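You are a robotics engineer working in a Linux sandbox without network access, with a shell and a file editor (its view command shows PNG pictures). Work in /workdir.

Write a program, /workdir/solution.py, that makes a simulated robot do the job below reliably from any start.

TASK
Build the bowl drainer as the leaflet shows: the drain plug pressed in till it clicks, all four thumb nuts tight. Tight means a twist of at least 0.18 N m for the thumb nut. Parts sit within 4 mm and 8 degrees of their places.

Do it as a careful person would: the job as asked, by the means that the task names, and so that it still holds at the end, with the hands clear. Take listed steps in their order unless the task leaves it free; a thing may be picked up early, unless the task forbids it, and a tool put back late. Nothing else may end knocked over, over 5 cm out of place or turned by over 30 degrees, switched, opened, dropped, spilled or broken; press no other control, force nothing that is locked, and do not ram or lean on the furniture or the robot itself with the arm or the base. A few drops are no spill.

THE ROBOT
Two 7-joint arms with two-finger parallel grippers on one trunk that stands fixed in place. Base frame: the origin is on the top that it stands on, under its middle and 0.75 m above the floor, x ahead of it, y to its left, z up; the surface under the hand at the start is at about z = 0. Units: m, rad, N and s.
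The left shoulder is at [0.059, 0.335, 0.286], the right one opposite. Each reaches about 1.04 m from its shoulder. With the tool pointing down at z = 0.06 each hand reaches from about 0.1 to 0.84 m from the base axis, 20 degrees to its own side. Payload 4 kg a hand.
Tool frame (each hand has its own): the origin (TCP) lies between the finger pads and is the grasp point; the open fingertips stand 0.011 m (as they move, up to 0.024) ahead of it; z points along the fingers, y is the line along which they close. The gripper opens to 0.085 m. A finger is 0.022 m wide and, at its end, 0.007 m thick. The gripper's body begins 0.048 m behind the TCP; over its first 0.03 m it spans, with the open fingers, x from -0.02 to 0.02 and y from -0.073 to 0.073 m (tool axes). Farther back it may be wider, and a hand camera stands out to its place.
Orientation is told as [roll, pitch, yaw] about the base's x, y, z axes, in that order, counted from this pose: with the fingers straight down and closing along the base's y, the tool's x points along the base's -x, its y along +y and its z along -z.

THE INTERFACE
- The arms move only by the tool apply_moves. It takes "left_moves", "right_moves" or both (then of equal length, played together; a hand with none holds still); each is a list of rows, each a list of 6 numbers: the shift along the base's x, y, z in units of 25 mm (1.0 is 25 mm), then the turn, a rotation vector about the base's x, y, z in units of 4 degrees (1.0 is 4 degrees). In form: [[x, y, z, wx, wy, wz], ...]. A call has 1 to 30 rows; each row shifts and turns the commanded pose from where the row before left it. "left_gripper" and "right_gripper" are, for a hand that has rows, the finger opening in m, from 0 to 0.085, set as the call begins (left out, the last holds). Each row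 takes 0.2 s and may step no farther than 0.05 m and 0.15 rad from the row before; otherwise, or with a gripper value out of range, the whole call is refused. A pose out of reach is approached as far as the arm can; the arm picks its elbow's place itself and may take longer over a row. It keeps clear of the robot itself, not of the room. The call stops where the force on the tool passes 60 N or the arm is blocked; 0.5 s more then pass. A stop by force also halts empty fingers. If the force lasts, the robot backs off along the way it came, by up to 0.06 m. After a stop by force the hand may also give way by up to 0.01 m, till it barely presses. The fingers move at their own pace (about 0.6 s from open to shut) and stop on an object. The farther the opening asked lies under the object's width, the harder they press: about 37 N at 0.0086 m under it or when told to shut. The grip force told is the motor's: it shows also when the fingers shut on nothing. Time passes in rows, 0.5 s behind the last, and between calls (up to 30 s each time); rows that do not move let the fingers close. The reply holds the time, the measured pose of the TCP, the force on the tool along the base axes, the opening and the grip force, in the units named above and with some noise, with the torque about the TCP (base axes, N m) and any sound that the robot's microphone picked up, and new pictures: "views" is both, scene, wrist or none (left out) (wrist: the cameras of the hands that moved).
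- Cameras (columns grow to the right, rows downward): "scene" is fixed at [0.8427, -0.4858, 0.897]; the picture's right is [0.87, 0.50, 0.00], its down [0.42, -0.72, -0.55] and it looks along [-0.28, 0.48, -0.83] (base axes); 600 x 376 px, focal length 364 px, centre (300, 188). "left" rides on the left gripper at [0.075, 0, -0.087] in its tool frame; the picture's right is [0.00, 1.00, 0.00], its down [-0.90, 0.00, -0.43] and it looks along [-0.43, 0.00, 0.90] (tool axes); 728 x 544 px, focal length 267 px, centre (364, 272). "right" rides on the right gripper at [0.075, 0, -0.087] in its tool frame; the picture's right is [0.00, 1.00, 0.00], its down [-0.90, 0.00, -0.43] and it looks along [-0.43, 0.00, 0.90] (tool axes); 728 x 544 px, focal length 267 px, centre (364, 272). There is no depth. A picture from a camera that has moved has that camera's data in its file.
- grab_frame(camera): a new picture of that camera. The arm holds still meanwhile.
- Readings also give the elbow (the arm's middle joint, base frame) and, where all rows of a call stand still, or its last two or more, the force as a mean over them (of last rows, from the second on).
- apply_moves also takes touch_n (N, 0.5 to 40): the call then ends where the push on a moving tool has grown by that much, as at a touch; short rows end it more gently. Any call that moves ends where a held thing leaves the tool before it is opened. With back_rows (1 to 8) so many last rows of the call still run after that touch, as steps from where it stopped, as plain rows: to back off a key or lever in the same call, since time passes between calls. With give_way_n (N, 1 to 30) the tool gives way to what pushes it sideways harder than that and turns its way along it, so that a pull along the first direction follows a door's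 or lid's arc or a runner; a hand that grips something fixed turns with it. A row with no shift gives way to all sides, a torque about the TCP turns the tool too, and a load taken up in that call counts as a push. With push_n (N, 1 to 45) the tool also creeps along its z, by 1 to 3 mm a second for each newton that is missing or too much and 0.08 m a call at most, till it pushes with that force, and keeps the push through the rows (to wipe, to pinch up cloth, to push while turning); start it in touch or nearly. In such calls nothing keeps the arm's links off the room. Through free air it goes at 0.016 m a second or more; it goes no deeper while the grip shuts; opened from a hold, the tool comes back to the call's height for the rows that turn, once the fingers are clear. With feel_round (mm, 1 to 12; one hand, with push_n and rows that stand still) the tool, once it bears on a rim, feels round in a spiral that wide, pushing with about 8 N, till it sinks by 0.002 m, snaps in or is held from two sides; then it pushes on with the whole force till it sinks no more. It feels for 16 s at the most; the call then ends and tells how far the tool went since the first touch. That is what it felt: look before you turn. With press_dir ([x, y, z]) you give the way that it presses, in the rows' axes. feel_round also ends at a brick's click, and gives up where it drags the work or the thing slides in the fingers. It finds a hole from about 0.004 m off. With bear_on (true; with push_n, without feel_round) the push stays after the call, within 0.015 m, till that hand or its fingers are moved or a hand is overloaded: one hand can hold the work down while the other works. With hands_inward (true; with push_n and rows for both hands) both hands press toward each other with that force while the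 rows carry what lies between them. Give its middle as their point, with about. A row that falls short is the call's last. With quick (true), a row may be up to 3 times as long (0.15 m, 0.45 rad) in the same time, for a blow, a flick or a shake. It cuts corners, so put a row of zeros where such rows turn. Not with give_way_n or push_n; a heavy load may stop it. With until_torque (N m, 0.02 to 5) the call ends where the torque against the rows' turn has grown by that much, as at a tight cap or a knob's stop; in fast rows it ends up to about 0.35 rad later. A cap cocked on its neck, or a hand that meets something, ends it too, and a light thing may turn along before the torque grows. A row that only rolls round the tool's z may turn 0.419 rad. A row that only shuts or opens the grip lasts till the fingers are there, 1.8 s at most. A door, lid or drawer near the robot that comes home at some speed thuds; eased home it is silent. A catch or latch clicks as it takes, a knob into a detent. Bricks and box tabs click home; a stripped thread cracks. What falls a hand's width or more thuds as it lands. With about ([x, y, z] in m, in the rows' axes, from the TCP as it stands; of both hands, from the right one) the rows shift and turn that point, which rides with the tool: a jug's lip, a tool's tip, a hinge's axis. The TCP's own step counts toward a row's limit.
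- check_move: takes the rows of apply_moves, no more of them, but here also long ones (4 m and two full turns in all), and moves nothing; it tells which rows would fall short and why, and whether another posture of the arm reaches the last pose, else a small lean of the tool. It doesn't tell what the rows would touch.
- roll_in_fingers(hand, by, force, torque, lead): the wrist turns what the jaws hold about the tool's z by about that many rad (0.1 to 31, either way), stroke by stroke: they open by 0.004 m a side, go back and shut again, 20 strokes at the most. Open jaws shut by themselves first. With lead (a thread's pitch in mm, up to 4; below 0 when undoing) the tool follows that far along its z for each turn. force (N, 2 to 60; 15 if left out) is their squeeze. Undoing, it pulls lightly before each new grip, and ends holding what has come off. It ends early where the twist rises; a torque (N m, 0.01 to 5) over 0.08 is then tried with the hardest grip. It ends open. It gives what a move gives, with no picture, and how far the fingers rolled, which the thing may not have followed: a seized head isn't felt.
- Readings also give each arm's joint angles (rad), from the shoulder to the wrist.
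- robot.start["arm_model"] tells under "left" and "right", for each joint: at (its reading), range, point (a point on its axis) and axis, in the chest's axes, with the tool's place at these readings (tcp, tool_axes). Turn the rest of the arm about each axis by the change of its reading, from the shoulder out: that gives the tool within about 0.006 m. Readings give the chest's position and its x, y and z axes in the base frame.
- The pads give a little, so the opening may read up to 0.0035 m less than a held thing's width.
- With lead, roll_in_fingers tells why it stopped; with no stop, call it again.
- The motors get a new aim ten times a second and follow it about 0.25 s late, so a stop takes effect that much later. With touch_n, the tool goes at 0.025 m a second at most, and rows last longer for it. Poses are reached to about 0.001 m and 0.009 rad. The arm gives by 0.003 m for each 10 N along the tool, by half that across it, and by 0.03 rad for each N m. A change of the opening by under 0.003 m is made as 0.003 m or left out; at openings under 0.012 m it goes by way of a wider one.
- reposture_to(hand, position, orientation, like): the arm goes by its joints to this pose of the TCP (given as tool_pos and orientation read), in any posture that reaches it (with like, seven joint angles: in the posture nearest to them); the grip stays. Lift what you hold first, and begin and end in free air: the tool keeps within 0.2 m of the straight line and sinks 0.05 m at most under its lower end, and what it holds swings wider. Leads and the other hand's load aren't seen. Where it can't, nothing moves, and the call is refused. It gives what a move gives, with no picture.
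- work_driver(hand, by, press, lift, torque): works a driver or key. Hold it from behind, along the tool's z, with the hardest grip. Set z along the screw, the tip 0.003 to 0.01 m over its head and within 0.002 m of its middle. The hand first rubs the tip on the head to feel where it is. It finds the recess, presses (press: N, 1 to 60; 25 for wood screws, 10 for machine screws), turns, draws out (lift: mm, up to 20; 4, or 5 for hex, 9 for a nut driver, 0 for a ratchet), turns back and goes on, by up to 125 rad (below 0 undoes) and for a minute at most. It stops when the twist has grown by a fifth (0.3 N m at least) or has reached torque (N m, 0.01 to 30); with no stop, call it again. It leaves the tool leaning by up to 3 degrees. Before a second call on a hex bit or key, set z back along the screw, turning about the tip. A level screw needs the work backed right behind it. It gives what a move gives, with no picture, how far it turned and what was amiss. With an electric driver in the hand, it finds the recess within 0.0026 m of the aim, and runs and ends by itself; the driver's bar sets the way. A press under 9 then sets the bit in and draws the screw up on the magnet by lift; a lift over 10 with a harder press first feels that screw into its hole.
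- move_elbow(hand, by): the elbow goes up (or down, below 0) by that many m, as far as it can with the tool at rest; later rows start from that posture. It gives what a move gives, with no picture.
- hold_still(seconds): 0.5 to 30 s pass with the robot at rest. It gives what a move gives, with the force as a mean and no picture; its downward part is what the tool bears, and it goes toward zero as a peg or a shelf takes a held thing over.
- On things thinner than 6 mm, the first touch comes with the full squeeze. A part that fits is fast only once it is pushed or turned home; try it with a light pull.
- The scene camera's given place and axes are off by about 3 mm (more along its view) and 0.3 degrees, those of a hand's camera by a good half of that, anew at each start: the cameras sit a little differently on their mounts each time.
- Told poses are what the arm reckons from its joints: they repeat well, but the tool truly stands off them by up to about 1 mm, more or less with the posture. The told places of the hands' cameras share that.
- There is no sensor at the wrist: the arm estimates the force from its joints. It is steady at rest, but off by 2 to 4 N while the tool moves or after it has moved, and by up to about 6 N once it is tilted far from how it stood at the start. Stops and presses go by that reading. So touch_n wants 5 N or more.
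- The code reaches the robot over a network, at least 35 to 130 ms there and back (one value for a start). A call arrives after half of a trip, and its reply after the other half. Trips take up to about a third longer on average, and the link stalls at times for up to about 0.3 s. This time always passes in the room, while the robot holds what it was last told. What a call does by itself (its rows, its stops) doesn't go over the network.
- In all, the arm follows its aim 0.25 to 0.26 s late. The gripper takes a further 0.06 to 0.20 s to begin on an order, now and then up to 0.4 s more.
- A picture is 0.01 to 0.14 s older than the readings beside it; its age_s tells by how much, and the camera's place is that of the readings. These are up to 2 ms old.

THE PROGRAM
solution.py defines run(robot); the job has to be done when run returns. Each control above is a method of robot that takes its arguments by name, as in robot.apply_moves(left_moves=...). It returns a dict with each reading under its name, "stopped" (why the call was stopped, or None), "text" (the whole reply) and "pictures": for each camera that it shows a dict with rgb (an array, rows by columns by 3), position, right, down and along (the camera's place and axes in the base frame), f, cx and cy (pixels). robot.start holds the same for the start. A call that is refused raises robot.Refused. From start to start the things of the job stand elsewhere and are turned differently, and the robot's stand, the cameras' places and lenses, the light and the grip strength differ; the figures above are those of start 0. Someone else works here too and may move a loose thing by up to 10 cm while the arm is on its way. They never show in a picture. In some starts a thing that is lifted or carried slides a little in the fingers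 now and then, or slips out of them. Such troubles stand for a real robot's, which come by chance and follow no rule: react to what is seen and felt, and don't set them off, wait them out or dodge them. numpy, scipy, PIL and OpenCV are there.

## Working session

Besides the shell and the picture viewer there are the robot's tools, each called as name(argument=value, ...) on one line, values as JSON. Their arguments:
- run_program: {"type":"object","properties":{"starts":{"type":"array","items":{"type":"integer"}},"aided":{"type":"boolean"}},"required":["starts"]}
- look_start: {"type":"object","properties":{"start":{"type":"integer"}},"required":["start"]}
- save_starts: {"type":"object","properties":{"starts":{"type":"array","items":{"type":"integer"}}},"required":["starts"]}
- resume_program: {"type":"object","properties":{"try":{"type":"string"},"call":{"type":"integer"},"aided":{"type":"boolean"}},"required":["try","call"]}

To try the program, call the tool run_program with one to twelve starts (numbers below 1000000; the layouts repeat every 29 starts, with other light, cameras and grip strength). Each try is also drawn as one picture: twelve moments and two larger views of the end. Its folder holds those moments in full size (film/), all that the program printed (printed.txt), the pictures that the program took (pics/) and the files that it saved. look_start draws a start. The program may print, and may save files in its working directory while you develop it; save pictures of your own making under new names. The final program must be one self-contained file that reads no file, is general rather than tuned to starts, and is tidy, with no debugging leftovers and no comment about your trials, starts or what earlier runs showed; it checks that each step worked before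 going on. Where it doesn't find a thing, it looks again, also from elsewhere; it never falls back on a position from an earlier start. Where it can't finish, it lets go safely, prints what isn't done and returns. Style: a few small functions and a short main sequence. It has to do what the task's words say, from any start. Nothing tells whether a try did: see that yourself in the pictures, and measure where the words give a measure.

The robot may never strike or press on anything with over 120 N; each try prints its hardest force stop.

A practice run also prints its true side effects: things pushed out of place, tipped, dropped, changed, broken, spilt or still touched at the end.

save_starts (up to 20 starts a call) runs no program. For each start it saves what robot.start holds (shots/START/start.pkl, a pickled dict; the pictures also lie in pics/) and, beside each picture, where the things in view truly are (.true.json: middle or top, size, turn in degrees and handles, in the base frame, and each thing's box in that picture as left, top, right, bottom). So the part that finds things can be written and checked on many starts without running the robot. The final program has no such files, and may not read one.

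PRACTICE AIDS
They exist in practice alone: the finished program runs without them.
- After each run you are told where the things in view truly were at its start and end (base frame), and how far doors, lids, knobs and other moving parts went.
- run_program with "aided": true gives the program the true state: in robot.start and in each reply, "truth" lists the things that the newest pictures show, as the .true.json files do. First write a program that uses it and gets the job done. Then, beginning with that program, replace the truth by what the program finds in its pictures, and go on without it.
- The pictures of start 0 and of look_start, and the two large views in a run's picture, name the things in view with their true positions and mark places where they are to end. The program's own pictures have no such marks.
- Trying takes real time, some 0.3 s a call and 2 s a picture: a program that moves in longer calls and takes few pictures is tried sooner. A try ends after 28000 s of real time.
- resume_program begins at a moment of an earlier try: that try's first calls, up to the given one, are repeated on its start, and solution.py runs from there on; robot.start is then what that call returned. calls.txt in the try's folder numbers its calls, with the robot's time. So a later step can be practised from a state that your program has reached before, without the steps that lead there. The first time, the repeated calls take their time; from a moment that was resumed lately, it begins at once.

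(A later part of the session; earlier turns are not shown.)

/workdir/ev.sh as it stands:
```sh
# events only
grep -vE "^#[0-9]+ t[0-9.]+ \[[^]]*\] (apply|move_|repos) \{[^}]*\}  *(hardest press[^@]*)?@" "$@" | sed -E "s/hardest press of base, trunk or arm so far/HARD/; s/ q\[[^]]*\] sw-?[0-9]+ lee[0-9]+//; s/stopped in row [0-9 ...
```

run_program(starts=[1475,2918])

```text
start 1475: the program ran to its end; ended at 1432 s after 322 calls; force stops 0; side effects: none; picture: runs/012_start1475/film.png
truly, at the start (base frame, m): drip tray middle [0.539, -0.168, 0.021], turned 135.0 degrees; wire hoop middle [0.362, -0.055, 0.04], turned 131.0 degrees; wire hoop middle [0.327, -0.02, 0.04], turned 135.0 degrees; wire hoop middle [0.291, 0.016, 0.04], turned 139.0 degrees; rack leg middle [0.852, -0.326, 0.013], turned -41.0 degrees; rack leg middle [0.887, -0.291, 0.013], turned -41.0 degrees; rack leg middle [0.723, -0.165, 0.013], turned -41.0 degrees; rack leg middle [0.757, -0.132, 0.013], turned -41.0 degrees; wire shelf middle [0.751, -0.395, 0.012], turned 136.0 degrees; side rail middle [0.583, -0.025, 0.013], turned -137.0 degrees; side rail middle [0.617, 0.008, 0.013], turned -133.0 degrees; spoon holder middle [0.515, 0.09, 0.041], turned -98.0 degrees; cross divider middle [0.332, 0.086, 0.048], turned 60.0 degrees; drain plug middle [0.3, 0.184, 0.017], turned -89.0 degrees; thumb nut middle [0.47, 0.202, 0.014], turned 51.0 degrees; thumb nut middle [0.612, 0.081, 0.01], turned -62.0 degrees
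truly, at the end (base frame, m): drip tray middle [0.535, -0.167, 0.021], turned 135.0 degrees; wire hoop middle [0.597, -0.228, 0.046], turned 135.0 degrees; wire hoop middle [0.56, -0.191, 0.046], turned 135.0 degrees; wire hoop middle [0.523, -0.155, 0.046], turned 135.0 degrees; rack leg middle [0.68, -0.22, 0.089], turned -47.0 degrees; rack leg middle [0.59, -0.31, 0.089], turned -47.0 degrees; rack leg middle [0.441, -0.163, 0.089], turned 133.0 degrees; rack leg middle [0.53, -0.072, 0.089], turned -47.0 degrees; wire shelf middle [0.561, -0.192, 0.138], turned 136.0 degrees; side rail middle [0.635, -0.265, 0.15], turned -44.0 degrees; side rail middle [0.486, -0.117, 0.15], turned -45.0 degrees; spoon holder middle [0.423, -0.105, 0.047], turned -135.0 degrees; cross divider middle [0.424, -0.105, 0.058], turned 46.0 degrees; drain plug middle [0.479, -0.048, 0.027], turned -122.0 degrees; thumb nut middle [0.53, -0.072, 0.165], turned -15.0 degrees; thumb nut middle [0.679, -0.22, 0.165], turned 134.0 degrees
0.  -50.  120.] gap 24.8 j7 0.15
#312 t1239.3 [0.0+21.3s] apply {'right_moves': 20}   @ p[680, -219, 192] q[0.31, 0.87, 0.35, 0.91, -0.27, 1.4, -2.23] sw-14 lee134
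   stroke d[-0.3 -0.4 -0.2] r[ 0.2 -0.4  0. ] F [-1.9 -0.2  4.5] M [-310.  -10.  160.] gap 24.8 j7 -2.23
#313 t1240.7 [0.0+3.5s] apply {'right_moves': 1, 'right_gripper': 0.0358}   @ p[680, -219, 192] q[0.31, 0.87, 0.35, 0.91, -0.28, 1.4, -2.23] sw-14 lee134
#314 t1241.4 [0.0+1.3s] apply {'right_moves': 1}   @ p[680, -219, 192] q[0.31, 0.87, 0.35, 0.91, -0.28, 1.4, -2.23] sw-14 lee134
#315 t1242.2 [0.0+1.6s] apply {'right_moves': 1}   @ p[680, -218, 192] q[0.32, 0.88, 0.36, 0.89, -0.27, 1.41, -2.23] sw-15 lee133
#316 t1313.8 [0.0+196.9s] roll_ {'hand': 'right', 'by': 16, 'force': 20, 'torque': 0.26, 'lead': 1.0}  fingers rolled: 16.005 | strokes: 6 @ p[680, -219, 190] q[0.35, 0.89, 0.48, 0.9, -0.38, 1.43, -2.46] sw-21 lee134
   stroke d[-1.  -0.2 -2.1] r[ 0.7  0.2 -0. ] F [-2.4 -0.1  0.2] M [-160. -420.  130.] gap 38.0 j7 -2.46
#317 t1385.9 [0.0+200.5s] roll_ {'hand': 'right', 'by': 16, 'force': 20, 'torque': 0.26, 'lead': 1.0}  fingers rolled: 16.005 | strokes: 6 @ p[679, -220, 188] q[0.39, 0.89, 0.56, 0.93, -0.44, 1.41, -2.72] sw-24 lee135
   stroke d[-1.3 -1.2 -4. ] r[ 0.1 -0.5  0. ] F [-0.3  0.8 -0.2] M [-260.  -10.   80.] gap 38.0 j7 -2.72
#318 t1421.2 [0.0+89.0s] roll_ {'hand': 'right', 'by': 16, 'force': 20, 'torque': 0.26, 'lead': 1.0} the twist at the wrist rose to the torque asked for fingers rolled: 3.368 | strokes: 4 | stopped: the twist at the wrist rose to the torque asked for @ p[680, -220, 188] q[0.18, 0.87, -0.0, 0.9, 0.01, 1.37, -0.2] sw2 lee134
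   stroke d[-0.9 -0.9 -3.7] r[-0.5 -0.2 -0. ] F [ 0.3  2.  -0.4] M [-500.    0.  160.] gap 38.0 j7 -0.20
#319 t1422.6 [0.0+10.8s] apply {'right_moves': 4, 'views': 'wrist'}   @ p[680, -220, 201] q[0.18, 0.86, -0.0, 0.88, 0.01, 1.4, -0.2] sw2 lee135
   tray drip tray q0.76 d[-0.  -0.4 -0.3] r[ 0.   0.  -0.1] 
   inspect thumb nut q0.61 d[ 0.4 -0.4  0.4] r[ 0.9 -1.6  2.5] 
Fitted: 4 x thumb nut.
#320 t1429.5 [0.6+8.8s] apply {'right_moves': 29}   @ p[406, -612, 360] q[-0.19, 0.36, 0.76, 1.32, -0.25, 1.55, -2.22] sw-19 lee185
#321 t1430.6 [0.0+1.7s] move_ {'hand': 'right', 'by': 0.0174}   @ p[406, -613, 360] q[-0.28, 0.35, 0.62, 1.32, -0.2, 1.54, -2.27] sw-15 lee185
#322 t1431.5 [0.0+1.5s] apply {'right_moves': 2}   @ p[406, -614, 360] q[-0.28, 0.35, 0.62, 1.32, -0.2, 1.54, -2.27] sw-15 lee185
END real 3875 in calls 3767 calls 322 pics 81

start 2918: the program ran to its end; ended at 1559 s after 362 calls; force stops 0; side effects: none; picture: runs/012_start2918/film.png
truly, at the start (base frame, m): drip tray middle [0.462, 0.0, 0.021], turned 90.0 degrees; wire hoop middle [0.417, 0.205, 0.04], turned 86.0 degrees; wire hoop middle [0.417, 0.255, 0.04], turned 90.0 degrees; wire hoop middle [0.417, 0.305, 0.04], turned 94.0 degrees; rack leg middle [0.572, -0.333, 0.013], turned -85.0 degrees; rack leg middle [0.622, -0.333, 0.013], turned -85.0 degrees; rack leg middle [0.594, -0.128, 0.013], turned -85.0 degrees; rack leg middle [0.642, -0.128, 0.013], turned -85.0 degrees; wire shelf middle [0.452, -0.31, 0.012], turned 92.0 degrees; side rail middle [0.594, 0.07, 0.013], turned 178.0 degrees; side rail middle [0.642, 0.07, 0.013], turned -178.0 degrees; spoon holder middle [0.527, 0.23, 0.041], turned 96.0 degrees; cross divider middle [0.619, 0.217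, 0.048], turned 155.0 degrees; drain plug middle [0.706, 0.41, 0.014], turned -94.0 degrees; thumb nut middle [0.633, 0.375, 0.014], turned 171.0 degrees; thumb nut middle [0.573, 0.371, 0.014], turned -159.0 degrees
truly, at the end (base frame, m): drip tray middle [0.465, -0.001, 0.021], turned 89.0 degrees; wire hoop middle [0.466, 0.016, 0.046], turned 89.0 degrees; wire hoop middle [0.465, -0.036, 0.046], turned 89.0 degrees; wire hoop middle [0.463, -0.088, 0.046], turned 89.0 degrees; rack leg middle [0.526, -0.143, 0.089], turned 86.0 degrees; rack leg middle [0.398, -0.14, 0.089], turned 86.0 degrees; rack leg middle [0.403, 0.07, 0.089], turned 86.0 degrees; rack leg middle [0.531, 0.067, 0.089], turned -94.0 degrees; wire shelf middle [0.464, -0.037, 0.138], turned 89.0 degrees; side rail middle [0.463, -0.142, 0.15], turned 89.0 degrees; side rail middle [0.467, 0.069, 0.15], turned -91.0 degrees; spoon holder middle [0.433, 0.122, 0.047], turned 89.0 degrees; cross divider middle [0.434, 0.122, 0.058], turned 89.0 degrees; drain plug middle [0.513, 0.121, 0.027], turned 8.0 degrees; thumb nut middle [0.531, 0.067, 0.165], turned 121.0 degrees; thumb nut middle [0.403, 0.07, 0.165], turned 125.0 degrees
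  @ p[531, -141, 192] q[0.67, 1.01, -0.42, 0.65, 0.35, 1.51, 2.09] sw-24 lee129
   stroke d[ 4.5  0.9 -0.7] r[-0.6 -0.6  0. ] F [0.8 0.9 3.7] M [-70. 360. 160.] gap 25.6 j7 2.09
#352 t1365.8 [0.0+4.1s] apply {'left_moves': 1, 'left_gripper': 0.0366}   @ p[531, -141, 191] q[0.67, 1.01, -0.42, 0.65, 0.35, 1.51, 2.09] sw-23 lee129
#353 t1366.5 [0.0+1.2s] apply {'left_moves': 1}   @ p[527, -142, 194] q[0.68, 1.02, -0.41, 0.62, 0.35, 1.55, 2.09] sw-24 lee127
#354 t1367.3 [0.0+1.2s] apply {'left_moves': 1}   @ p[527, -142, 193] q[0.68, 1.02, -0.41, 0.62, 0.35, 1.55, 2.09] sw-24 lee127
#355 t1439.2 [0.0+183.3s] roll_ {'hand': 'left', 'by': 16, 'force': 20, 'torque': 0.26, 'lead': 1.0}  fingers rolled: 16.005 | strokes: 6 @ p[525, -143, 190] q[0.68, 1.02, -0.45, 0.63, 0.4, 1.55, 2.37] sw-25 lee127
   stroke d[-1.6 -0.5 -2.1] r[ 0.9 -0.4 -0. ] F [0.7 1.  0.1] M [-100.  210.   30.] gap 38.8 j7 2.37
#356 t1510.9 [0.0+197.3s] roll_ {'hand': 'left', 'by': 16, 'force': 20, 'torque': 0.26, 'lead': 1.0}  fingers rolled: 16.005 | strokes: 6 @ p[526, -144, 187] q[0.65, 1.03, -0.52, 0.65, 0.44, 1.53, 2.64] sw-29 lee128
   stroke d[-0.8 -1.3 -4.8] r[-0.3  0.  -0. ] F [-0.5  0.5 -0.5] M [ 10. -60. 190.] gap 38.8 j7 2.64
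#357 t1546.5 [0.0+94.3s] roll_ {'hand': 'left', 'by': 16, 'force': 20, 'torque': 0.26, 'lead': 1.0} the twist at the wrist rose to the torque asked for fingers rolled: 3.543 | strokes: 4 | stopped: the twist at the wrist rose to the torque asked for @ p[526, -143, 187] q[0.76, 1.0, -0.12, 0.64, 0.1, 1.52, 0.37] sw-8 lee127
   stroke d[-0.7 -0.8 -5.3] r[0.3 0.1 0. ] F [0.7 1.  1.3] M [-110.  110.   60.] gap 39.2 j7 0.37
#358 t1547.9 [0.0+4.1s] apply {'left_moves': 4, 'views': 'wrist'}   @ p[526, -143, 205] q[0.76, 0.99, -0.12, 0.59, 0.1, 1.57, 0.37] sw-9 lee127
   tray drip tray q0.66 d[ 0.  -0.6 -0.2] r[ 0.   0.  -0.1] 
   inspect thumb nut q0.68 d[-0.3  0.7 -1.6] r[-0.1 -1.8  6.1] 
Fitted: 4 x thumb nut.
#359 t1554.9 [0.4+8.3s] apply {'left_moves': 30}   @ p[418, 544, 344] q[0.09, 0.32, 0.89, 1.46, -0.25, 1.48, -1.94] sw19 lee212
#360 t1556.1 [0.0+1.4s] apply {'left_moves': 3}   @ p[408, 615, 359] q[-0.08, 0.42, 0.98, 1.31, -0.35, 1.58, -2.13] sw27 lee214
#361 t1557.7 [0.0+1.7s] move_ {'hand': 'left', 'by': 0.0274}   @ p[408, 615, 359] q[-0.29, 0.35, 0.6, 1.31, -0.19, 1.54, -2.27] sw14 lee214
#362 t1558.6 [0.0+1.7s] apply {'left_moves': 2}   @ p[408, 615, 360] q[-0.3, 0.35, 0.6, 1.3, -0.2, 1.54, -2.27] sw14 lee214
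END real 4125 in calls 4002 calls 362 pics 85
```

```bash
cd /workdir; for r in runs/012_start*; do echo == $r; grep -E "^   (leaflet|mat)" $r/printed.txt;  sh ev.sh $r/printed.txt | grep -E "Once|short|REFUSED|relay|felt|snap|HARD|slip|left the|rolled|Stopp|no click|None" | cut -c1-200 | sed 's/roll_ {.*}//' | head -60; done
```

```text
== runs/012_start1475
   leaflet [-44.9 190.6] 3.0
   mat [ 581.6 -125.3    0. ] 135.0
#71 t178.7 {right: 5, push_n: 35}  heard: snap @ p[485, -48, 51]
   felt d[-4.4 -0.3  0.8] r[0.6 0.2 0.6] F [-1.9  1.   0.8] M [-160. -170.  110.] gap 52.0 j7 0.10
   felt d[ 1.5  1.2 -1. ] r[1.  1.7 0.7] F [1.5 1.3 2. ] M [-420.  100.  400.] gap 13.2 j7 -0.65
   plan rack leg 11.42 right relay
   felt d[-1.5  3.3  2.2] r[-1.  -0.6 -0.3] F [-2.7 -2.2  1.3] M [-180.  -40.  280.] gap 12.8 j7 0.68
#197 t460.3 {right: 30} stopped in row 4 (right hand): the held thing left the tool  @ p[562, -3, 96]
Once more, as the side rail slipped out of the fingers.
#234 t604.1   fingers rolled: 13.439 | strokes: 5 @ p[530, -72, 190]
#235 t663.5   fingers rolled: 12.566 | strokes: 5 @ p[530, -70, 188]
#236 t725.3  the twist at the wrist rose to the torque asked for fingers rolled: 9.652 | strokes: 6 | stopped: the twist at the wrist rose
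#258 t835.4   fingers rolled: 13.788 | strokes: 5 @ p[441, -163, 189]
#259 t895.2   fingers rolled: 12.566 | strokes: 5 @ p[441, -164, 188]
#260 t950.0  the twist at the wrist rose to the torque asked for fingers rolled: 8.971 | strokes: 5 | stopped: the twist at the wrist ros
#278 t1047.5   fingers rolled: 13.788 | strokes: 5 @ p[590, -310, 191]
#279 t1118.5   fingers rolled: 15.708 | strokes: 6 @ p[590, -310, 188]
#280 t1158.9  the twist at the wrist rose to the torque asked for fingers rolled: 5.777 | strokes: 4 | stopped: the twist at the wrist ro
   plan thumb nut 4.85 left relay
#316 t1313.8   fingers rolled: 16.005 | strokes: 6 @ p[680, -219, 190]
#317 t1385.9   fingers rolled: 16.005 | strokes: 6 @ p[679, -220, 188]
#318 t1421.2  the twist at the wrist rose to the torque asked for fingers rolled: 3.368 | strokes: 4 | stopped: the twist at the wrist ro
== runs/012_start2918
   leaflet [-48.9 217.4] -12.0
   mat [521.5   0.2   0. ] 89.9
   felt d[ 0.8 -0.1 -0.3] r[-0.1 -0.2 -0.6] F [2.3 2.6 7.1] M [-80. 280. -60.] gap 14.0 j7 -0.42
   plan drain plug 8.91 left relay
   felt d[ 0.9 -1.   3.5] r[ 0.4 -0.1  0.2] F [-0.4  0.5  8.3] M [190. 480.  60.] gap 27.6 j7 -2.33
#91 t252.2 {left: 5, push_n: 35}  heard: snap @ p[512, 107, 49]
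   felt d[ 1.2  0.  -0.7] r[1.7 0.1 0.6] F [0.  1.1 0. ] M [ 10. -80.  70.] gap 12.8 j7 -0.33
#194 t467.2 {right: 18} stopped in row 4 (right hand): the held thing left the tool  @ p[457, -310, 104]
Once more, as the wire shelf slipped out of the fingers.
#231 t555.1 {left: 29} stopped in row 5 (left hand): the held thing left the tool  @ p[595, 96, 116]
Once more, as the side rail slipped out of the fingers.
   plan side rail 11.52 right relay
#244 t595.1 {right: 30} stopped in row 6 (right hand): the held thing left the tool  @ p[604, 92, 123]
Once more, as the side rail slipped out of the fingers.
   plan side rail 11.53 right relay
#298 t791.7   fingers rolled: 13.439 | strokes: 5 @ p[532, 69, 189]
#299 t863.8   fingers rolled: 15.708 | strokes: 6 @ p[531, 67, 186]
#300 t912.6  the twist at the wrist rose to the torque asked for fingers rolled: 6.51 | strokes: 5 | stopped: the twist at the wrist rose 
#316 t1001.8   fingers rolled: 13.963 | strokes: 5 @ p[403, 70, 189]
#317 t1073.1   fingers rolled: 15.708 | strokes: 6 @ p[403, 71, 187]
#318 t1113.4  the twist at the wrist rose to the torque asked for fingers rolled: 5.62 | strokes: 4 | stopped: the twist at the wrist rose
#337 t1225.8   fingers rolled: 16.005 | strokes: 6 @ p[399, -140, 190]
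#338 t1298.9   fingers rolled: 16.005 | strokes: 6 @ p[399, -140, 188]
#339 t1336.1  the twist at the wrist rose to the torque asked for fingers rolled: 3.822 | strokes: 4 | stopped: the twist at the wrist ros
#355 t1439.2   fingers rolled: 16.005 | strokes: 6 @ p[525, -143, 190]
#356 t1510.9   fingers rolled: 16.005 | strokes: 6 @ p[526, -144, 187]
#357 t1546.5  the twist at the wrist rose to the torque asked for fingers rolled: 3.543 | strokes: 4 | stopped: the twist at the wrist ros
```

View /workdir/runs/012_start2918/film.png

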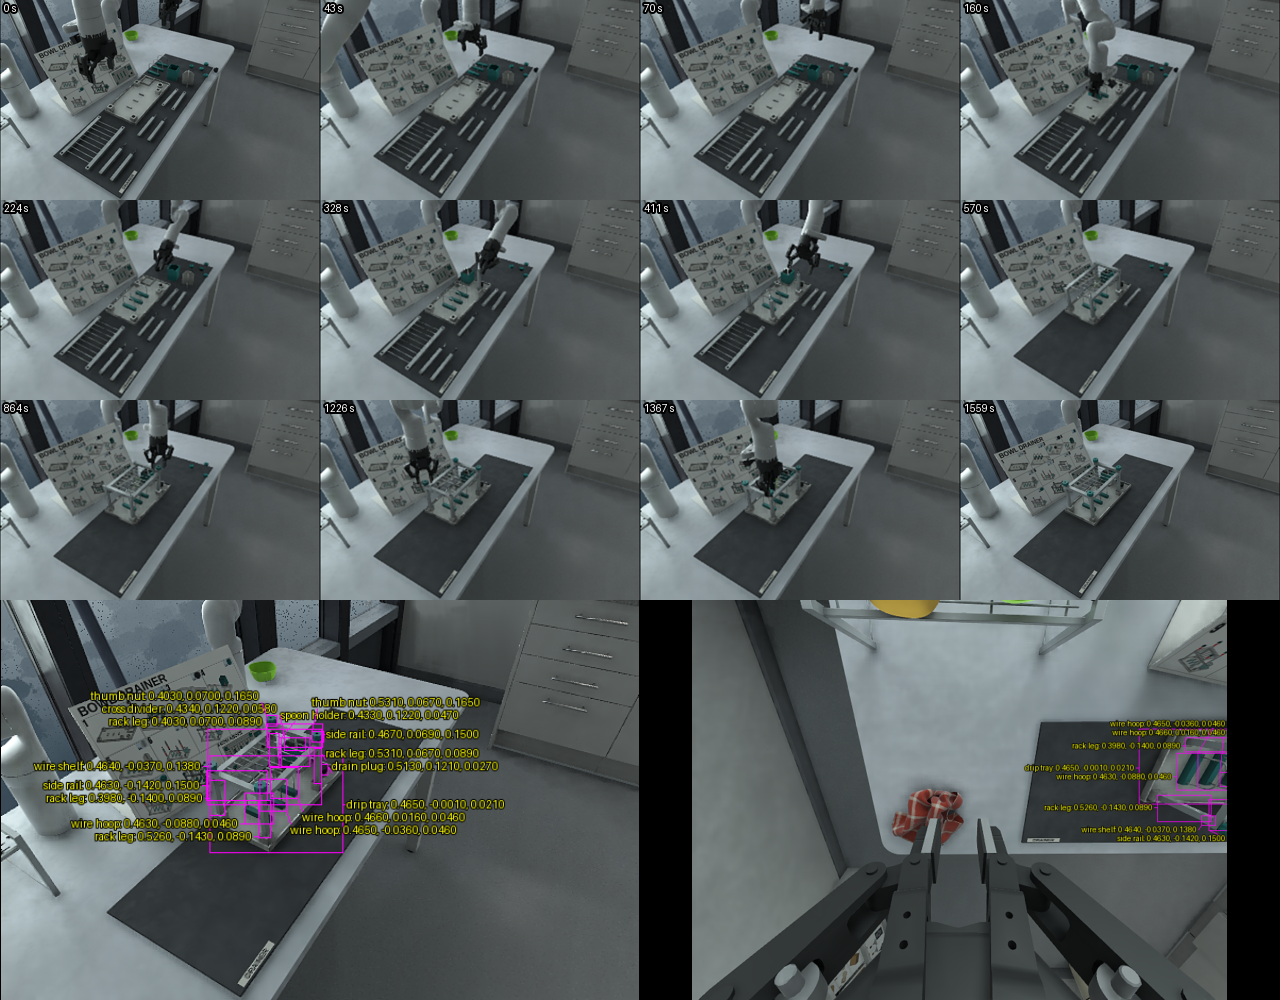

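```bash
cd /workdir; cat z_odd.py; grep -l Traceback runs/*/printed.txt; grep -c REFUSED runs/*/printed.txt | tr '\n' ' '; head -c 700 runs/012_start2918/calls.txt; echo; grep -h -A3 "slipped" runs/*/printed.txt | grep -E "slipped" | sort | uniq -c; W=220 sh ev.sh runs/012_start2918/printed.txt | sed -n '/#231/,/Fitted: 2 x side/p' | head -70
```

```text
ONLY = [None]
_loose = Bench.loose
Bench.loose = lambda self, kind: [t for t in _loose(self, kind) if ONLY[0] in (None, t)]
def upset(w, kind, rest):
    w.search(kind)
    bench = w.bench; best = np.inf, None
    starts = [(t, t.place) for t in bench.loose(kind)]
    for spot, yaw in itertools.product(bench.free_spots(kind.shape)[:6], (0.3, 1.1, 2.0, 2.9, 3.6, 4.4, 5.2, 6.0)):
        place = flat(*spot[:2], 0, yaw) @ rest
        if best[0] > 5 and bench.clearance([(kind.shape, place)]) > 8 * MM:
            c, m = plan(bench, w.arms, starts, [(None, place)], kind.all_holds)
            if m and kind is RAIL and bench.clearance([(s, shifted(m.goal @ m.hold.tool, -UP * 0.012)) for s in (gripper(30), WRIST)], [m.thing]) < 0.004: continue
            best = min(best, (c, m), key=lambda o: o[0])
    move = best[1]
    print("===== upset", kind.name, round(rest[2, 2], 2), best[0], "real %.0f" % (time.time() - REC["t0"]), "call", w.robot.n)
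    if move is None: raise Stuck("DEV no upset")
    ONLY[0] = move.thing
    w.take(move); w.set_down(move.arm, move.goal)
    move.thing.place = bench.grounded(kind.shape, kind.levelled(move.thing.place))
    return True
def recover(w, kind, seats, fit_it):
    print("===== recover", kind.name, "real %.0f" % (time.time() - REC["t0"]), "call", w.robot.n)
    w.search(kind)
    move = next_move(w.bench, w.arms, kind, w.bench.empty_seats(kind, seats))
    print("   hold", np.degrees(angle(move.hold.tool[:3, 2], -UP)).round(), move.hold.tool[:3, 3] / MM, move.hold.width, "from", np.degrees(angle(move.start[:3, 2], UP)).round(), "to", np.degrees(angle(move.goal[:3, 2], UP)).round())
    w.take(move)
    if move.seat is None:
        w.set_down(move.arm, move.goal)
        move.thing.place = w.bench.grounded(kind.shape, kind.levelled(move.thing.place))
        return False
    if fit_it: w.mount(move)
    else: w.set_down(move.arm, move.start)
    return True
def _run(robot):
    w = Worker(robot); w.persist(3, w.survey); places = dict(LEAFLET_STEPS)
    first = abs(abs(heading(w.bench.mat)) - np.pi / 2) < 0.3
    tests = [(RAIL, [1], 0), (NUT, [2], 0), (NUT, [2, 3], 0), (PLUG, [1, 2], 1), (HOLDER, [1], 1)] if first else [(HOOP, [1], 1), (PLUG, [1], 1), (HOLDER, [1], 1), (DIVIDER, [1], 1), (NUT, [2], 0)]
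    for kind, rests, fit_it in tests:
        ONLY[0] = None
        try:
            for again in range(3 if kind is RAIL else 1):
                for k in rests: w.persist(3, upset, w, kind, shifted(RAIL.lying(64, 0), UP * 0.014) if kind is RAIL else kind.rests[k])
                if kind is RAIL and (type(robot.r).__name__ == "Mock"):
                    t = min(_loose(robot.r.B, RAIL), key=lambda t: np.linalg.norm(t.middle - ONLY[0].middle)); t.place = robot.r.B.grounded(RAIL.shape, RAIL.levelled(t.place))
                ONLY[0].lose(ONLY[0].middle)
                w.search(kind)
                if abs(ONLY[0].place[2, 2]) < 0.5: break
            w.persist(8, recover, w, kind, places[kind], fit_it)
            print("DEV DONE", kind.name)
        except Stuck as e: print("DEV STUCK", kind.name, e)
        except SystemError: raise
        except Exception: print(traceback.format_exc())
    w.persist(3, w.park)
runs/009_start0/printed.txt
runs/003_start1/printed.txt:0 runs/004_start1/printed.txt:0 runs/005_start0/printed.txt:0 runs/006_start0/printed.txt:0 runs/006_start17/printed.txt:0 runs/007_start4/printed.txt:2 runs/007_start6/printed.txt:0 runs/008_start14/printed.txt:0 runs/008_start7/printed.txt:0 runs/009_start0/printed.txt:3 runs/009_start4/printed.txt:0 runs/010_start35/printed.txt:0 runs/010_start49/printed.txt:0 runs/011_start1163/printed.txt:0 runs/011_start2083/printed.txt:0 runs/012_start1475/printed.txt:0 runs/012_start2918/printed.txt:0 1 3.1 s move_elbow
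2 9.8 s apply_moves
3 13.5 s apply_moves
4 14.8 s move_elbow
5 15.7 s apply_moves
6 17.6 s move_elbow
7 24.3 s apply_moves
8 26.6 s apply_moves
9 27.6 s move_elbow
10 28.8 s apply_moves
11 29.7 s move_elbow
12 31.5 s apply_moves
13 32.6 s move_elbow
14 33.7 s apply_moves
15 35.8 s apply_moves
16 37.0 s apply_moves
17 38.9 s apply_moves
18 40.1 s apply_moves
19 42.9 s apply_moves
20 44.8 s apply_moves
21 49.8 s apply_moves
22 51.3 s move_elbow
23 52.2 s apply_moves
24 59.0 s apply_moves
25 62.1 s apply_moves
26 63.7 s move_elbow
27 64.8 s apply_moves
28 66.9 s apply_moves
29 68.1 s apply_moves
30 70.5 s apply_moves
31 72.4 s apply_moves
32 106.2 s apply_moves
33 107.3 s app
      4 Once more, as the side rail slipped out of the fingers.
      1 Once more, as the spoon holder slipped out of the fingers.
      4 Once more, as the thumb nut slipped out of the fingers.
      1 Once more, as the wire shelf slipped out of the fingers.
      1 Trying again: the rack leg slipped out of the fingers
      1 Trying again: the side rail slipped out of the fingers
      1 Trying again: the thumb nut slipped out of the fingers
#231 t555.1 {left: 29} stopped in row 5 (left hand): the held thing left the tool  @ p[595, 96, 116]
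Once more, as the side rail slipped out of the fingers.
===== side rail real 1418 call 231
   find side rail [(0.76, [602, 78, 13], 90), (0.49, [601, 38, 13], 90), (0.49, [600, 33, 13], 90), (0.49, [601, 37, 13], 90)]
   plan side rail 11.52 right relay
   relocate side rail q0.77 d[-0.1  0.1 -0.5] r[-0.  -0.   0.2] 
#244 t595.1 {right: 30} stopped in row 6 (right hand): the held thing left the tool  @ p[604, 92, 123]
Once more, as the side rail slipped out of the fingers.
===== side rail real 1497 call 244
   find side rail [(0.92, [603, 79, 13], 90), (0.63, [604, 99, 13], 90), (0.32, [689, 202, 13], 90), (0.35, [688, 115, 9], 106)]
   plan side rail 11.53 right relay
   relocate side rail q0.81 d[-0.6 -0.  -0.6] r[ 0.  -0.   0.2] 
   load q0.83 d[-0.8 -0.1 -0.1] r[ 0.  -0.1 -0.1] 
===== side rail real 1649 call 268
   plan side rail 0.02 right 
   relocate side rail q0.93 d[-0.3 -4.5 -0.1] r[-0.   0.   0.3] 
   load q0.66 d[-0.1  0.3  0. ] r[0.1 0.2 0.4] 
   tray drip tray q0.71 d[ 0.6 -1.2 -0.7] r[-0.1 -0.1  0.3] 
   lowered d[ 0.3 -0.  -0.4] r[ 0.1 -0.3  0.1] F [-0.4  0.1 -0.8] M [-100. -150.   30.] gap 14.4 j7 -0.28
   pressed d[ 1.5  0.6 -0.5] r[ 0.2 -0.4  0.2] F [-2.3 -1.1 14.7] M [-100.  -80.    0.] gap 14.4 j7 -0.28
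   tray drip tray q0.70 d[ 0.   0.3 -0. ] r[-0.1  0.  -0. ] 
   inspect side rail q0.70 d[-0.   0.4 -1.7] r[-0.3  0.2  0.3] 
Fitted: 2 x side rail.
```

```bash
cd /workdir; sed -n 40,80p src/a_geom.py; cat src/b_shape.py src/c_parts.py
```

```text
    return pose(-frame[:3, :3].T @ frame[:3, 3], frame[:3, :3].T)


def carry(frame, points):
    return np.asarray(points, float) @ frame[:3, :3].T + frame[:3, 3]


def shifted(frame, shift):
    return pose(frame[:3, 3] + shift, frame[:3, :3])


def at_height(frame, height):
    return shifted(frame, UP * (height - frame[2, 3]))


def turned(frame, vector, about):
    """The frame, turned by a rotation vector about a point."""
    rotation = rot(vector)
    return pose(about + rotation @ (frame[:3, 3] - about), rotation @ frame[:3, :3])


def unit(vector):
    return vector / (np.linalg.norm(vector, axis=-1, keepdims=True) + 1e-12)


def angle(first, second):
    return np.arccos(np.clip(unit(first) @ unit(second), -1, 1))


def heading(frame):
    return np.arctan2(frame[1, 0], frame[0, 0])


def apart(first, second):
    return np.linalg.norm(first[:3, 3] - second[:3, 3])


def twist(first, second):
    return np.linalg.norm(rotvec(first[:3, :3] @ second[:3, :3].T))


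# ---------------------------------------------------------------- shapes (drawn in mm)

LIGHT, TEAL, DARK, HOLE, STEEL = range(5)


def rect(size_x, size_y, z, x=0.0, y=0.0):
    return [(x + a * size_x / 2, y + b * size_y / 2, z) for a, b in ((-1, -1), (1, -1), (1, 1), (-1, 1))]


def ring(diameter, z, x=0.0, y=0.0, sides=16):
    turns = np.arange(sides) * 2 * np.pi / sides
    return [(x + diameter / 2 * np.cos(a), y + diameter / 2 * np.sin(a), z) for a in turns]


def block(size_x, size_y, low, high, x=0.0, y=0.0):
    return rect(size_x, size_y, low, x, y) + rect(size_x, size_y, high, x, y)


class Shape:
    """Convex solids, with the edges that a camera can see on them."""

    def __init__(self):
        self.solids, self.edges = [], []

    def solid(self, corners, colour, edges=True):
        corners = np.array(corners, float) * MM
        hull = ConvexHull(corners)
        _, first = np.unique(hull.equations.round(5) + 0.0, axis=0, return_index=True)
        self.solids.append((hull.equations[first], corners[hull.vertices], colour))
        for face, others in enumerate(hull.neighbors if edges else []):
            for k, other in enumerate(others):
                normals = hull.equations[[face, other], :3]
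                if other > face and normals[0] @ normals[1] < 0.9999:
                    self.edges.append((*corners[np.delete(hull.simplices[face], k)], *normals, colour))
        return self

    def outline(self, corners, normal, colour):
        """A closed line on a face, counter-clockwise seen from outside."""
        corners, normal = np.array(corners, float) * MM, np.array(normal, float)
        for start, end in zip(corners, np.roll(corners, -1, 0)):
            self.edges.append((start, end, normal, normal, colour))
        return self

    def prism(self, corners, height, colour):
        """The edges of an upright prism whose counter-clockwise outline need not be convex."""
        corners = np.array(corners, float) * MM
        ends, rise = np.roll(corners, -1, 0), UP * height * MM
        sides = unit(np.cross(ends - corners, UP))
        for start, end, side, before in zip(corners, ends, sides, np.roll(sides, 1, 0)):
            self.edges += [(start, end, side, -UP, colour), (start + rise, end + rise, side, UP, colour),
                           (start, start + rise, side, before, colour)]
        return self

    def bore(self, diameter, low, high, x=0.0, y=0.0):
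        self.outline(ring(diameter, high, x, y, 12), UP, HOLE)
        return self.outline(ring(diameter, low, x, y, 12)[::-1], -UP, HOLE)

    def wire(self, path, diameter, across, colour):
        """A round wire along a path that lies square to the direction across."""
        path, across = np.array(path, float), np.array(across, float)
        for start, end in zip(path, path[1:]):
            other = np.cross(unit(end - start), across)
            spokes = [across * np.cos(a) + other * np.sin(a) for a in np.arange(12) * np.pi / 6]
            self.solid([p + s * diameter / 2 for p in (start, end) for s in spokes[::2]], colour, False)
            for k, spoke in enumerate(spokes):
                normals = unit(spoke + spokes[k - 1]), unit(spoke + spokes[(k + 1) % 12])
                ends = [(p + spoke * diameter * 0.505) * MM for p in (start, end)]
                self.edges.append((*ends, *normals, colour))
        return self

    def done(self, spacing=2.5):
        """Spreads points along the edges."""
        starts, ends, left, right, colour = (np.array(column) for column in zip(*self.edges))
        lengths = np.linalg.norm(ends - starts, axis=1) / MM
        counts = np.ceil(lengths / spacing - 0.01).astype(int)
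        edge = np.repeat(np.arange(len(counts)), counts)
        share = np.concatenate([(np.arange(n) + 0.5) / n for n in counts])
        self.points = starts[edge] + share[:, None] * (ends - starts)[edge]
        self.along, self.colour = unit(ends - starts)[edge], colour[edge]
        self.left, self.right = left[edge], right[edge]
        self.worth = (np.minimum(1, np.sqrt(20 / lengths)) * lengths / counts / spacing)[edge]
        self.sharp = (self.left * self.right).sum(1)
        self.sharp = (self.sharp < 0.8) | (self.sharp > 0.9999)
        self.corners = np.vstack([corners for _, corners, _ in self.solids])
        self.low, self.high = self.corners.min(0), self.corners.max(0)
        self.middle, self.walls = (self.low + self.high) / 2, self.solids
        cells = np.vstack([self.corners, self.points])
        cells = cells[np.unique(np.round(cells / (1.5 * spacing * MM)), axis=0, return_index=True)[1]]
        self.probes = np.vstack([cells] + [(corners[::3] + corners.mean(0)) / 2 for _, corners, _ in self.solids])
        self.radius = np.linalg.norm(self.corners - self.middle, axis=1).max()
        self.planes = np.vstack([planes for planes, _, _ in self.solids]).astype(np.float32)
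        self.firsts = np.cumsum([0] + [len(planes) for planes, _, _ in self.solids[:-1]])
        return self

    def crossings(self, points, rays, margin=-0.1 * MM):
        """How far along each ray it enters and leaves each solid (all in the shape's frame)."""
        height = self.planes[:, :3] @ points.T.astype(np.float32) + self.planes[:, 3:] - margin
        rate = self.planes[:, :3] @ rays.T.astype(np.float32) + 1e-9
        crossing = -height / rate
        return (np.maximum.reduceat(np.where(rate < 0, crossing, 0), self.firsts),
                np.minimum.reduceat(np.where(rate > 0, crossing, 1), self.firsts))

    def hides(self, points, eye):
        """Which of the points lie behind a solid, seen from the eye (both in the shape's frame)."""
        rays, offsets = unit(eye - points), self.middle - points
        near = np.linalg.norm(offsets - (offsets * rays).sum(1, keepdims=True) * rays, axis=1) < self.radius
        hidden = np.zeros(len(points), bool)
        if near.any():
            enter, leave = self.crossings(points[near], rays[near])
            hidden[near] = (leave > np.maximum(enter, 0)).any(0)
        return hidden

    def top_under(self, points, place, margin=0.0):
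        """The height of the placed shape's top at these points of the bench; 0 beside it."""
        enter, leave = self.crossings(carry(inverse(place), points * [1, 1, 0] + UP / 2), -place[2:3, :3], margin)
        return np.where(leave > enter, 0.5 - enter, 0).max(0)

    def clearance(self, points):
        """About how far each point (in the shape's frame) lies outside the solids."""
        height = self.planes[:, :3] @ points.T.astype(np.float32) + self.planes[:, 3:]
        return np.maximum.reduceat(height, self.firsts).min(0)


def finger_tip(gap):
    """How far the fingertips stand ahead of the tool's origin."""
    return np.sqrt(0.0575 ** 2 - (gap / 2 - 0.0055) ** 2) - 0.033


@functools.lru_cache(maxsize=None)
def gripper(gap):
    """The hand at an opening of so many mm, in the tool's frame."""
    shape, half, tip = Shape(), gap / 2, finger_tip(gap * MM) / MM
    for side in (-1, 1):
        def plate(width, *outline):
            shape.solid([(x, side * (half + y), tip - z) for x in (-width / 2, width / 2) for y, z in outline], DARK)
        plate(22, (0, 0), (7, 0), (7, 38), (0, 38))
        plate(15, (7, 10), (12, 11), (14, 45), (7, 45))
        plate(27, (3, 40), (13, 38), (31, 51), (31, 62), (3, 52))
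        plate(39, (2, 42), (13, 42), (20 - half, 77 + tip), (7 - half, 77 + tip))
        plate(27, (20, 52), (31, 52), (58 - 0.7 * half, 88 + tip), (44 - 0.7 * half, 88 + tip))
    shape.solid(block(30, 36, -70, -48), DARK).solid(ring(76, -62, sides=8) + ring(94, -95, sides=8), DARK)
    return shape.done(5)


def wrist():
    """The wrist and its camera, in the tool's frame."""
    return Shape().solid(ring(100, -95, sides=8) + ring(122, -130, sides=8) + ring(122, -350, sides=8), DARK).solid(
        block(66, 46, -125, -76, 62), DARK).done(8)


def finger_marks():
    """The bright strips and the dark holes on the open fingers, which show how the camera sits."""
    shape = Shape().solid(block(1, 1, -200, -199), DARK, False)
    for side in (-1, 1):
        strip = [(11, side * y, z) for y, z in ((44.11, -26.06), (44.11, 8.62), (49.56, 8.62), (49.56, -26.06))]
        shape.outline(strip[::side], (1, 0, 0), HOLE)
        for y, z in ((29.56, -57.66), (23.96, -64.22)):
            shape.outline([(19.5, side * y + a, z + b) for a, b, _ in ring(2.23, 0, sides=12)], (1, 0, 0), HOLE)
    return shape.done(1.5)


SOCKETS = [(x, y) for x in (70, -140) for y in (64, -64)]
RIBS = [(-87, 0), (-35, 0), (17, 0)]
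POCKET, DRAIN = (123, 35), (123, -45)


def tray():
    shape = Shape().solid(block(319, 169, 0, 6), LIGHT, False)
    for side in (-1, 1):
        shape.solid(block(320, 4, 0, 15.6, 0, side * 83), LIGHT).solid(block(4, 162, 0, 15.6, side * 158), LIGHT)
        shape.solid(block(59, 3.2, 6, 18, POCKET[0], POCKET[1] + side * 27.9), LIGHT)
        shape.solid(block(3.2, 52.6, 6, 18, POCKET[0] + side * 27.9, POCKET[1]), LIGHT)
    for spot in SOCKETS:
        shape.solid(block(24, 24, 6, 30, *spot), LIGHT).outline(rect(13.2, 13.2, 30, *spot), UP, HOLE)
    for spot in RIBS:
        shape.solid(rect(6, 28, 6, *spot) + rect(4.5, 27, 15, *spot), LIGHT)
    shape.solid(ring(30, 6, *DRAIN) + ring(30, 18, *DRAIN), LIGHT).outline(ring(20, 18, *DRAIN), UP, HOLE)
    shape.done().walls = shape.solids[1:]  # things may lie on its floor
    return shape


def hoop():
    half = [(0, 30, 14.6)] + [(0, 14.6 + 15.4 * np.cos(a), 50.9 + 15.4 * np.sin(a)) for a in np.arange(4) * np.pi / 6]
    path = half + [(0, -y, z) for _, y, z in half[::-1]]
    return Shape().solid(block(13.8, 71.8, 0, 14.6), TEAL).wire(path, 3.6, (1, 0, 0), LIGHT).done()


def plug():
    return Shape().solid(ring(29, 8) + ring(27.4, 20.8), DARK).solid(ring(17, 0) + ring(18.8, 8), DARK).done()


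def holder():
    return Shape().solid(block(51.6, 51.6, 0, 69.5), TEAL).outline(rect(45.8, 45.8, 69.5), UP, LIGHT).done()


def divider():
    shape, plate = Shape(), rect(52.8, 3, 0) + block(60.8, 3, 8, 65.5) + rect(24.3, 3, 83.7)
    for yaw in (-np.pi / 4, np.pi / 4):
        shape.solid(carry(flat(yaw=yaw), plate), LIGHT)
    return shape.done()


def leg():
    shape = Shape().solid(block(13.2, 13.2, 8.5, 119.8), LIGHT).solid(block(13, 13, 0, 8.5), LIGHT)
    return shape.wire([(0, 0, 119.8), (0, 0, 149)], 4.9, (1, 0, 0), STEEL).solid(ring(3, 149) + ring(3, 154), STEEL, False).done()


def shelf():
    shape = Shape()
    for y in (-64, 64):
        shape.solid(block(224.6, 15.2, 0, 11.3, 0, y), LIGHT).bore(7, 0, 11.3, 105, y).bore(7, 0, 11.3, -105, y)
    for x in np.arange(-4, 5) * 22:
        shape.wire([(x, -56.4, 7), (x, 56.4, 7)], 2.9, (1, 0, 0), LIGHT)
    return shape.done(3)


def rail():
    return Shape().solid(block(14.5, 145, 0, 12.9), LIGHT).bore(7.4, 0, 12.9, 0, 64).bore(7.4, 0, 12.9, 0, -64).done()


def nut():
    star = [point for k in range(8) for point in carry(flat(yaw=k * np.pi / 4), [
        (12.8, -0.85, 3.8), (12.8, 0.85, 3.8), (10.74, 4.45, 3.8)])]
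    shape = Shape().solid(ring(23.2, 3.8) + ring(23.2, 16), TEAL, False).prism(star, 12.2, TEAL)
    shape.solid(ring(14.4, 0) + ring(14.4, 3.8), TEAL).bore(6.4, 0, 16).done(2)
    shape.worth[shape.colour == HOLE] *= 3  # where the hole shows tells best how the nut lies
    return shape


def mat():
    return Shape().solid(block(880, 320, 0, 6), DARK).done(6)
```

```bash
cd /workdir; for r in runs/009_start*; do echo == $r; grep -E "^=====|DEV|Once|hold |END" $r/printed.txt | cut -c1-140 | head -70; done
```

```text
== runs/009_start0
===== upset side rail 0.44 1.0510719533573774 real 211 call 28
===== upset thumb nut 0.0 3.3437450941721147 real 335 call 45
===== recover thumb nut real 438 call 63
   hold 45.0 [-16.4  -6.8  27.7] 0.0252 from 90.0 to 0.0
===== recover thumb nut real 496 call 73
   hold 0.0 [ 0.   0.  29.6] 0.0252 from 0.0 to 0.0
DEV DONE thumb nut
===== upset thumb nut 0.0 3.064723223962755 real 537 call 84
Once more, as the thumb nut slipped out of the fingers.
===== upset thumb nut 0.0 3.6985819326779126 real 578 call 93
Once more, as the left arm does not get there.
===== upset thumb nut 0.0 2.416541212146499 real 699 call 114
Once more, as the left arm was stopped: stopped in row 7 (left hand): the arm was blocked (upper arm on something outside); the commanded po
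DEV STUCK thumb nut the same step went wrong too often
===== upset drain plug -0.06 4.171098623699555 real 704 call 115
Once more, as the left arm does not get there.
===== upset drain plug -0.06 2.400583215046552 real 788 call 132
===== upset drain plug -1.0 2.207475617734948 real 880 call 144
===== recover drain plug real 1011 call 163
   hold 0.0 [ 0.   0.  34.8] 0.0286 from 0.0 to 0.0
DEV DONE drain plug
===== upset spoon holder 0.0 3.644389843623311 real 1119 call 180
DEV STUCK spoon holder a spoon holder is not to be found
END real 2318 in calls 2064 calls 377 pics 90
== runs/009_start4
===== upset wire hoop -0.07 10.954244567504837 real 199 call 24
Once more, as the right arm does not get there.
===== upset wire hoop -0.07 10.954244567504837 real 243 call 26
Once more, as the right arm does not get there.
===== upset wire hoop -0.07 10.954244567504837 real 248 call 28
Once more, as the right arm does not get there.
DEV STUCK wire hoop the same step went wrong too often
===== upset drain plug -0.06 4.845752396806371 real 253 call 30
Once more, as the right arm was stopped: stopped in row 11 (right hand): the arm was blocked (upper arm on something outside); the commanded
===== upset drain plug -0.06 4.845752396806371 real 265 call 32
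Once more, as the drain plug lies otherwise than it seemed.
===== upset drain plug -0.06 4.836800619351433 real 304 call 42
Once more, as the drain plug lies otherwise than it seemed.
DEV STUCK drain plug the same step went wrong too often
===== upset spoon holder 0.0 2.107966875787943 real 331 call 46
===== recover spoon holder real 407 call 60
   hold 60.0 [-9.4  0.  63.4] 0.0516 from 90.0 to 0.0
===== recover spoon holder real 452 call 71
   hold 0.0 [ 0.   0.  68.8] 0.0516 from 0.0 to 0.0
DEV DONE spoon holder
===== upset cross divider 0.0 0.13012718115339203 real 534 call 85
===== recover cross divider real 625 call 101
   hold 45.0 [22.2 22.2 67.3] 0.003 from 90.0 to 0.0
===== recover cross divider real 689 call 115
   hold 0.0 [12.  12.  94.4] 0.003 from 0.0 to 0.0
DEV DONE cross divider
===== upset thumb nut 0.0 3.7747786902978744 real 780 call 132
===== recover thumb nut real 949 call 158
   hold 25.0 [-8.8 -3.6 30.4] 0.0252 from 90.0 to 0.0
Once more, as the fingers missed the thumb nut.
===== recover thumb nut real 980 call 163
   hold 45.0 [-16.4  -6.8  27.7] 0.0252 from 90.0 to 0.0
Once more, as the thumb nut is not where it was.
===== recover thumb nut real 1001 call 165
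   hold 45.0 [-16.4  -6.8  27.7] 0.0252 from 90.0 to 0.0
Once more, as the thumb nut is not where it was.
===== recover thumb nut real 1073 call 175
   hold 45.0 [-16.4  -6.8  27.7] 0.0252 from 90.0 to 0.0
Once more, as the thumb nut is not where it was.
===== recover thumb nut real 1137 call 185
   hold 45.0 [-16.4  -6.8  27.7] 0.0252 from 90.0 to 0.0
Once more, as the thumb nut is not where it was.
===== recover thumb nut real 1202 call 195
   hold 45.0 [-16.4  -6.8  27.7] 0.0252 from 90.0 to 0.0
===== recover thumb nut real 1313 call 214
   hold 0.0 [ 0.   0.  29.6] 0.0252 from 0.0 to 0.0
DEV DONE thumb nut
END real 1396 in calls 1177 calls 233 pics 71
```

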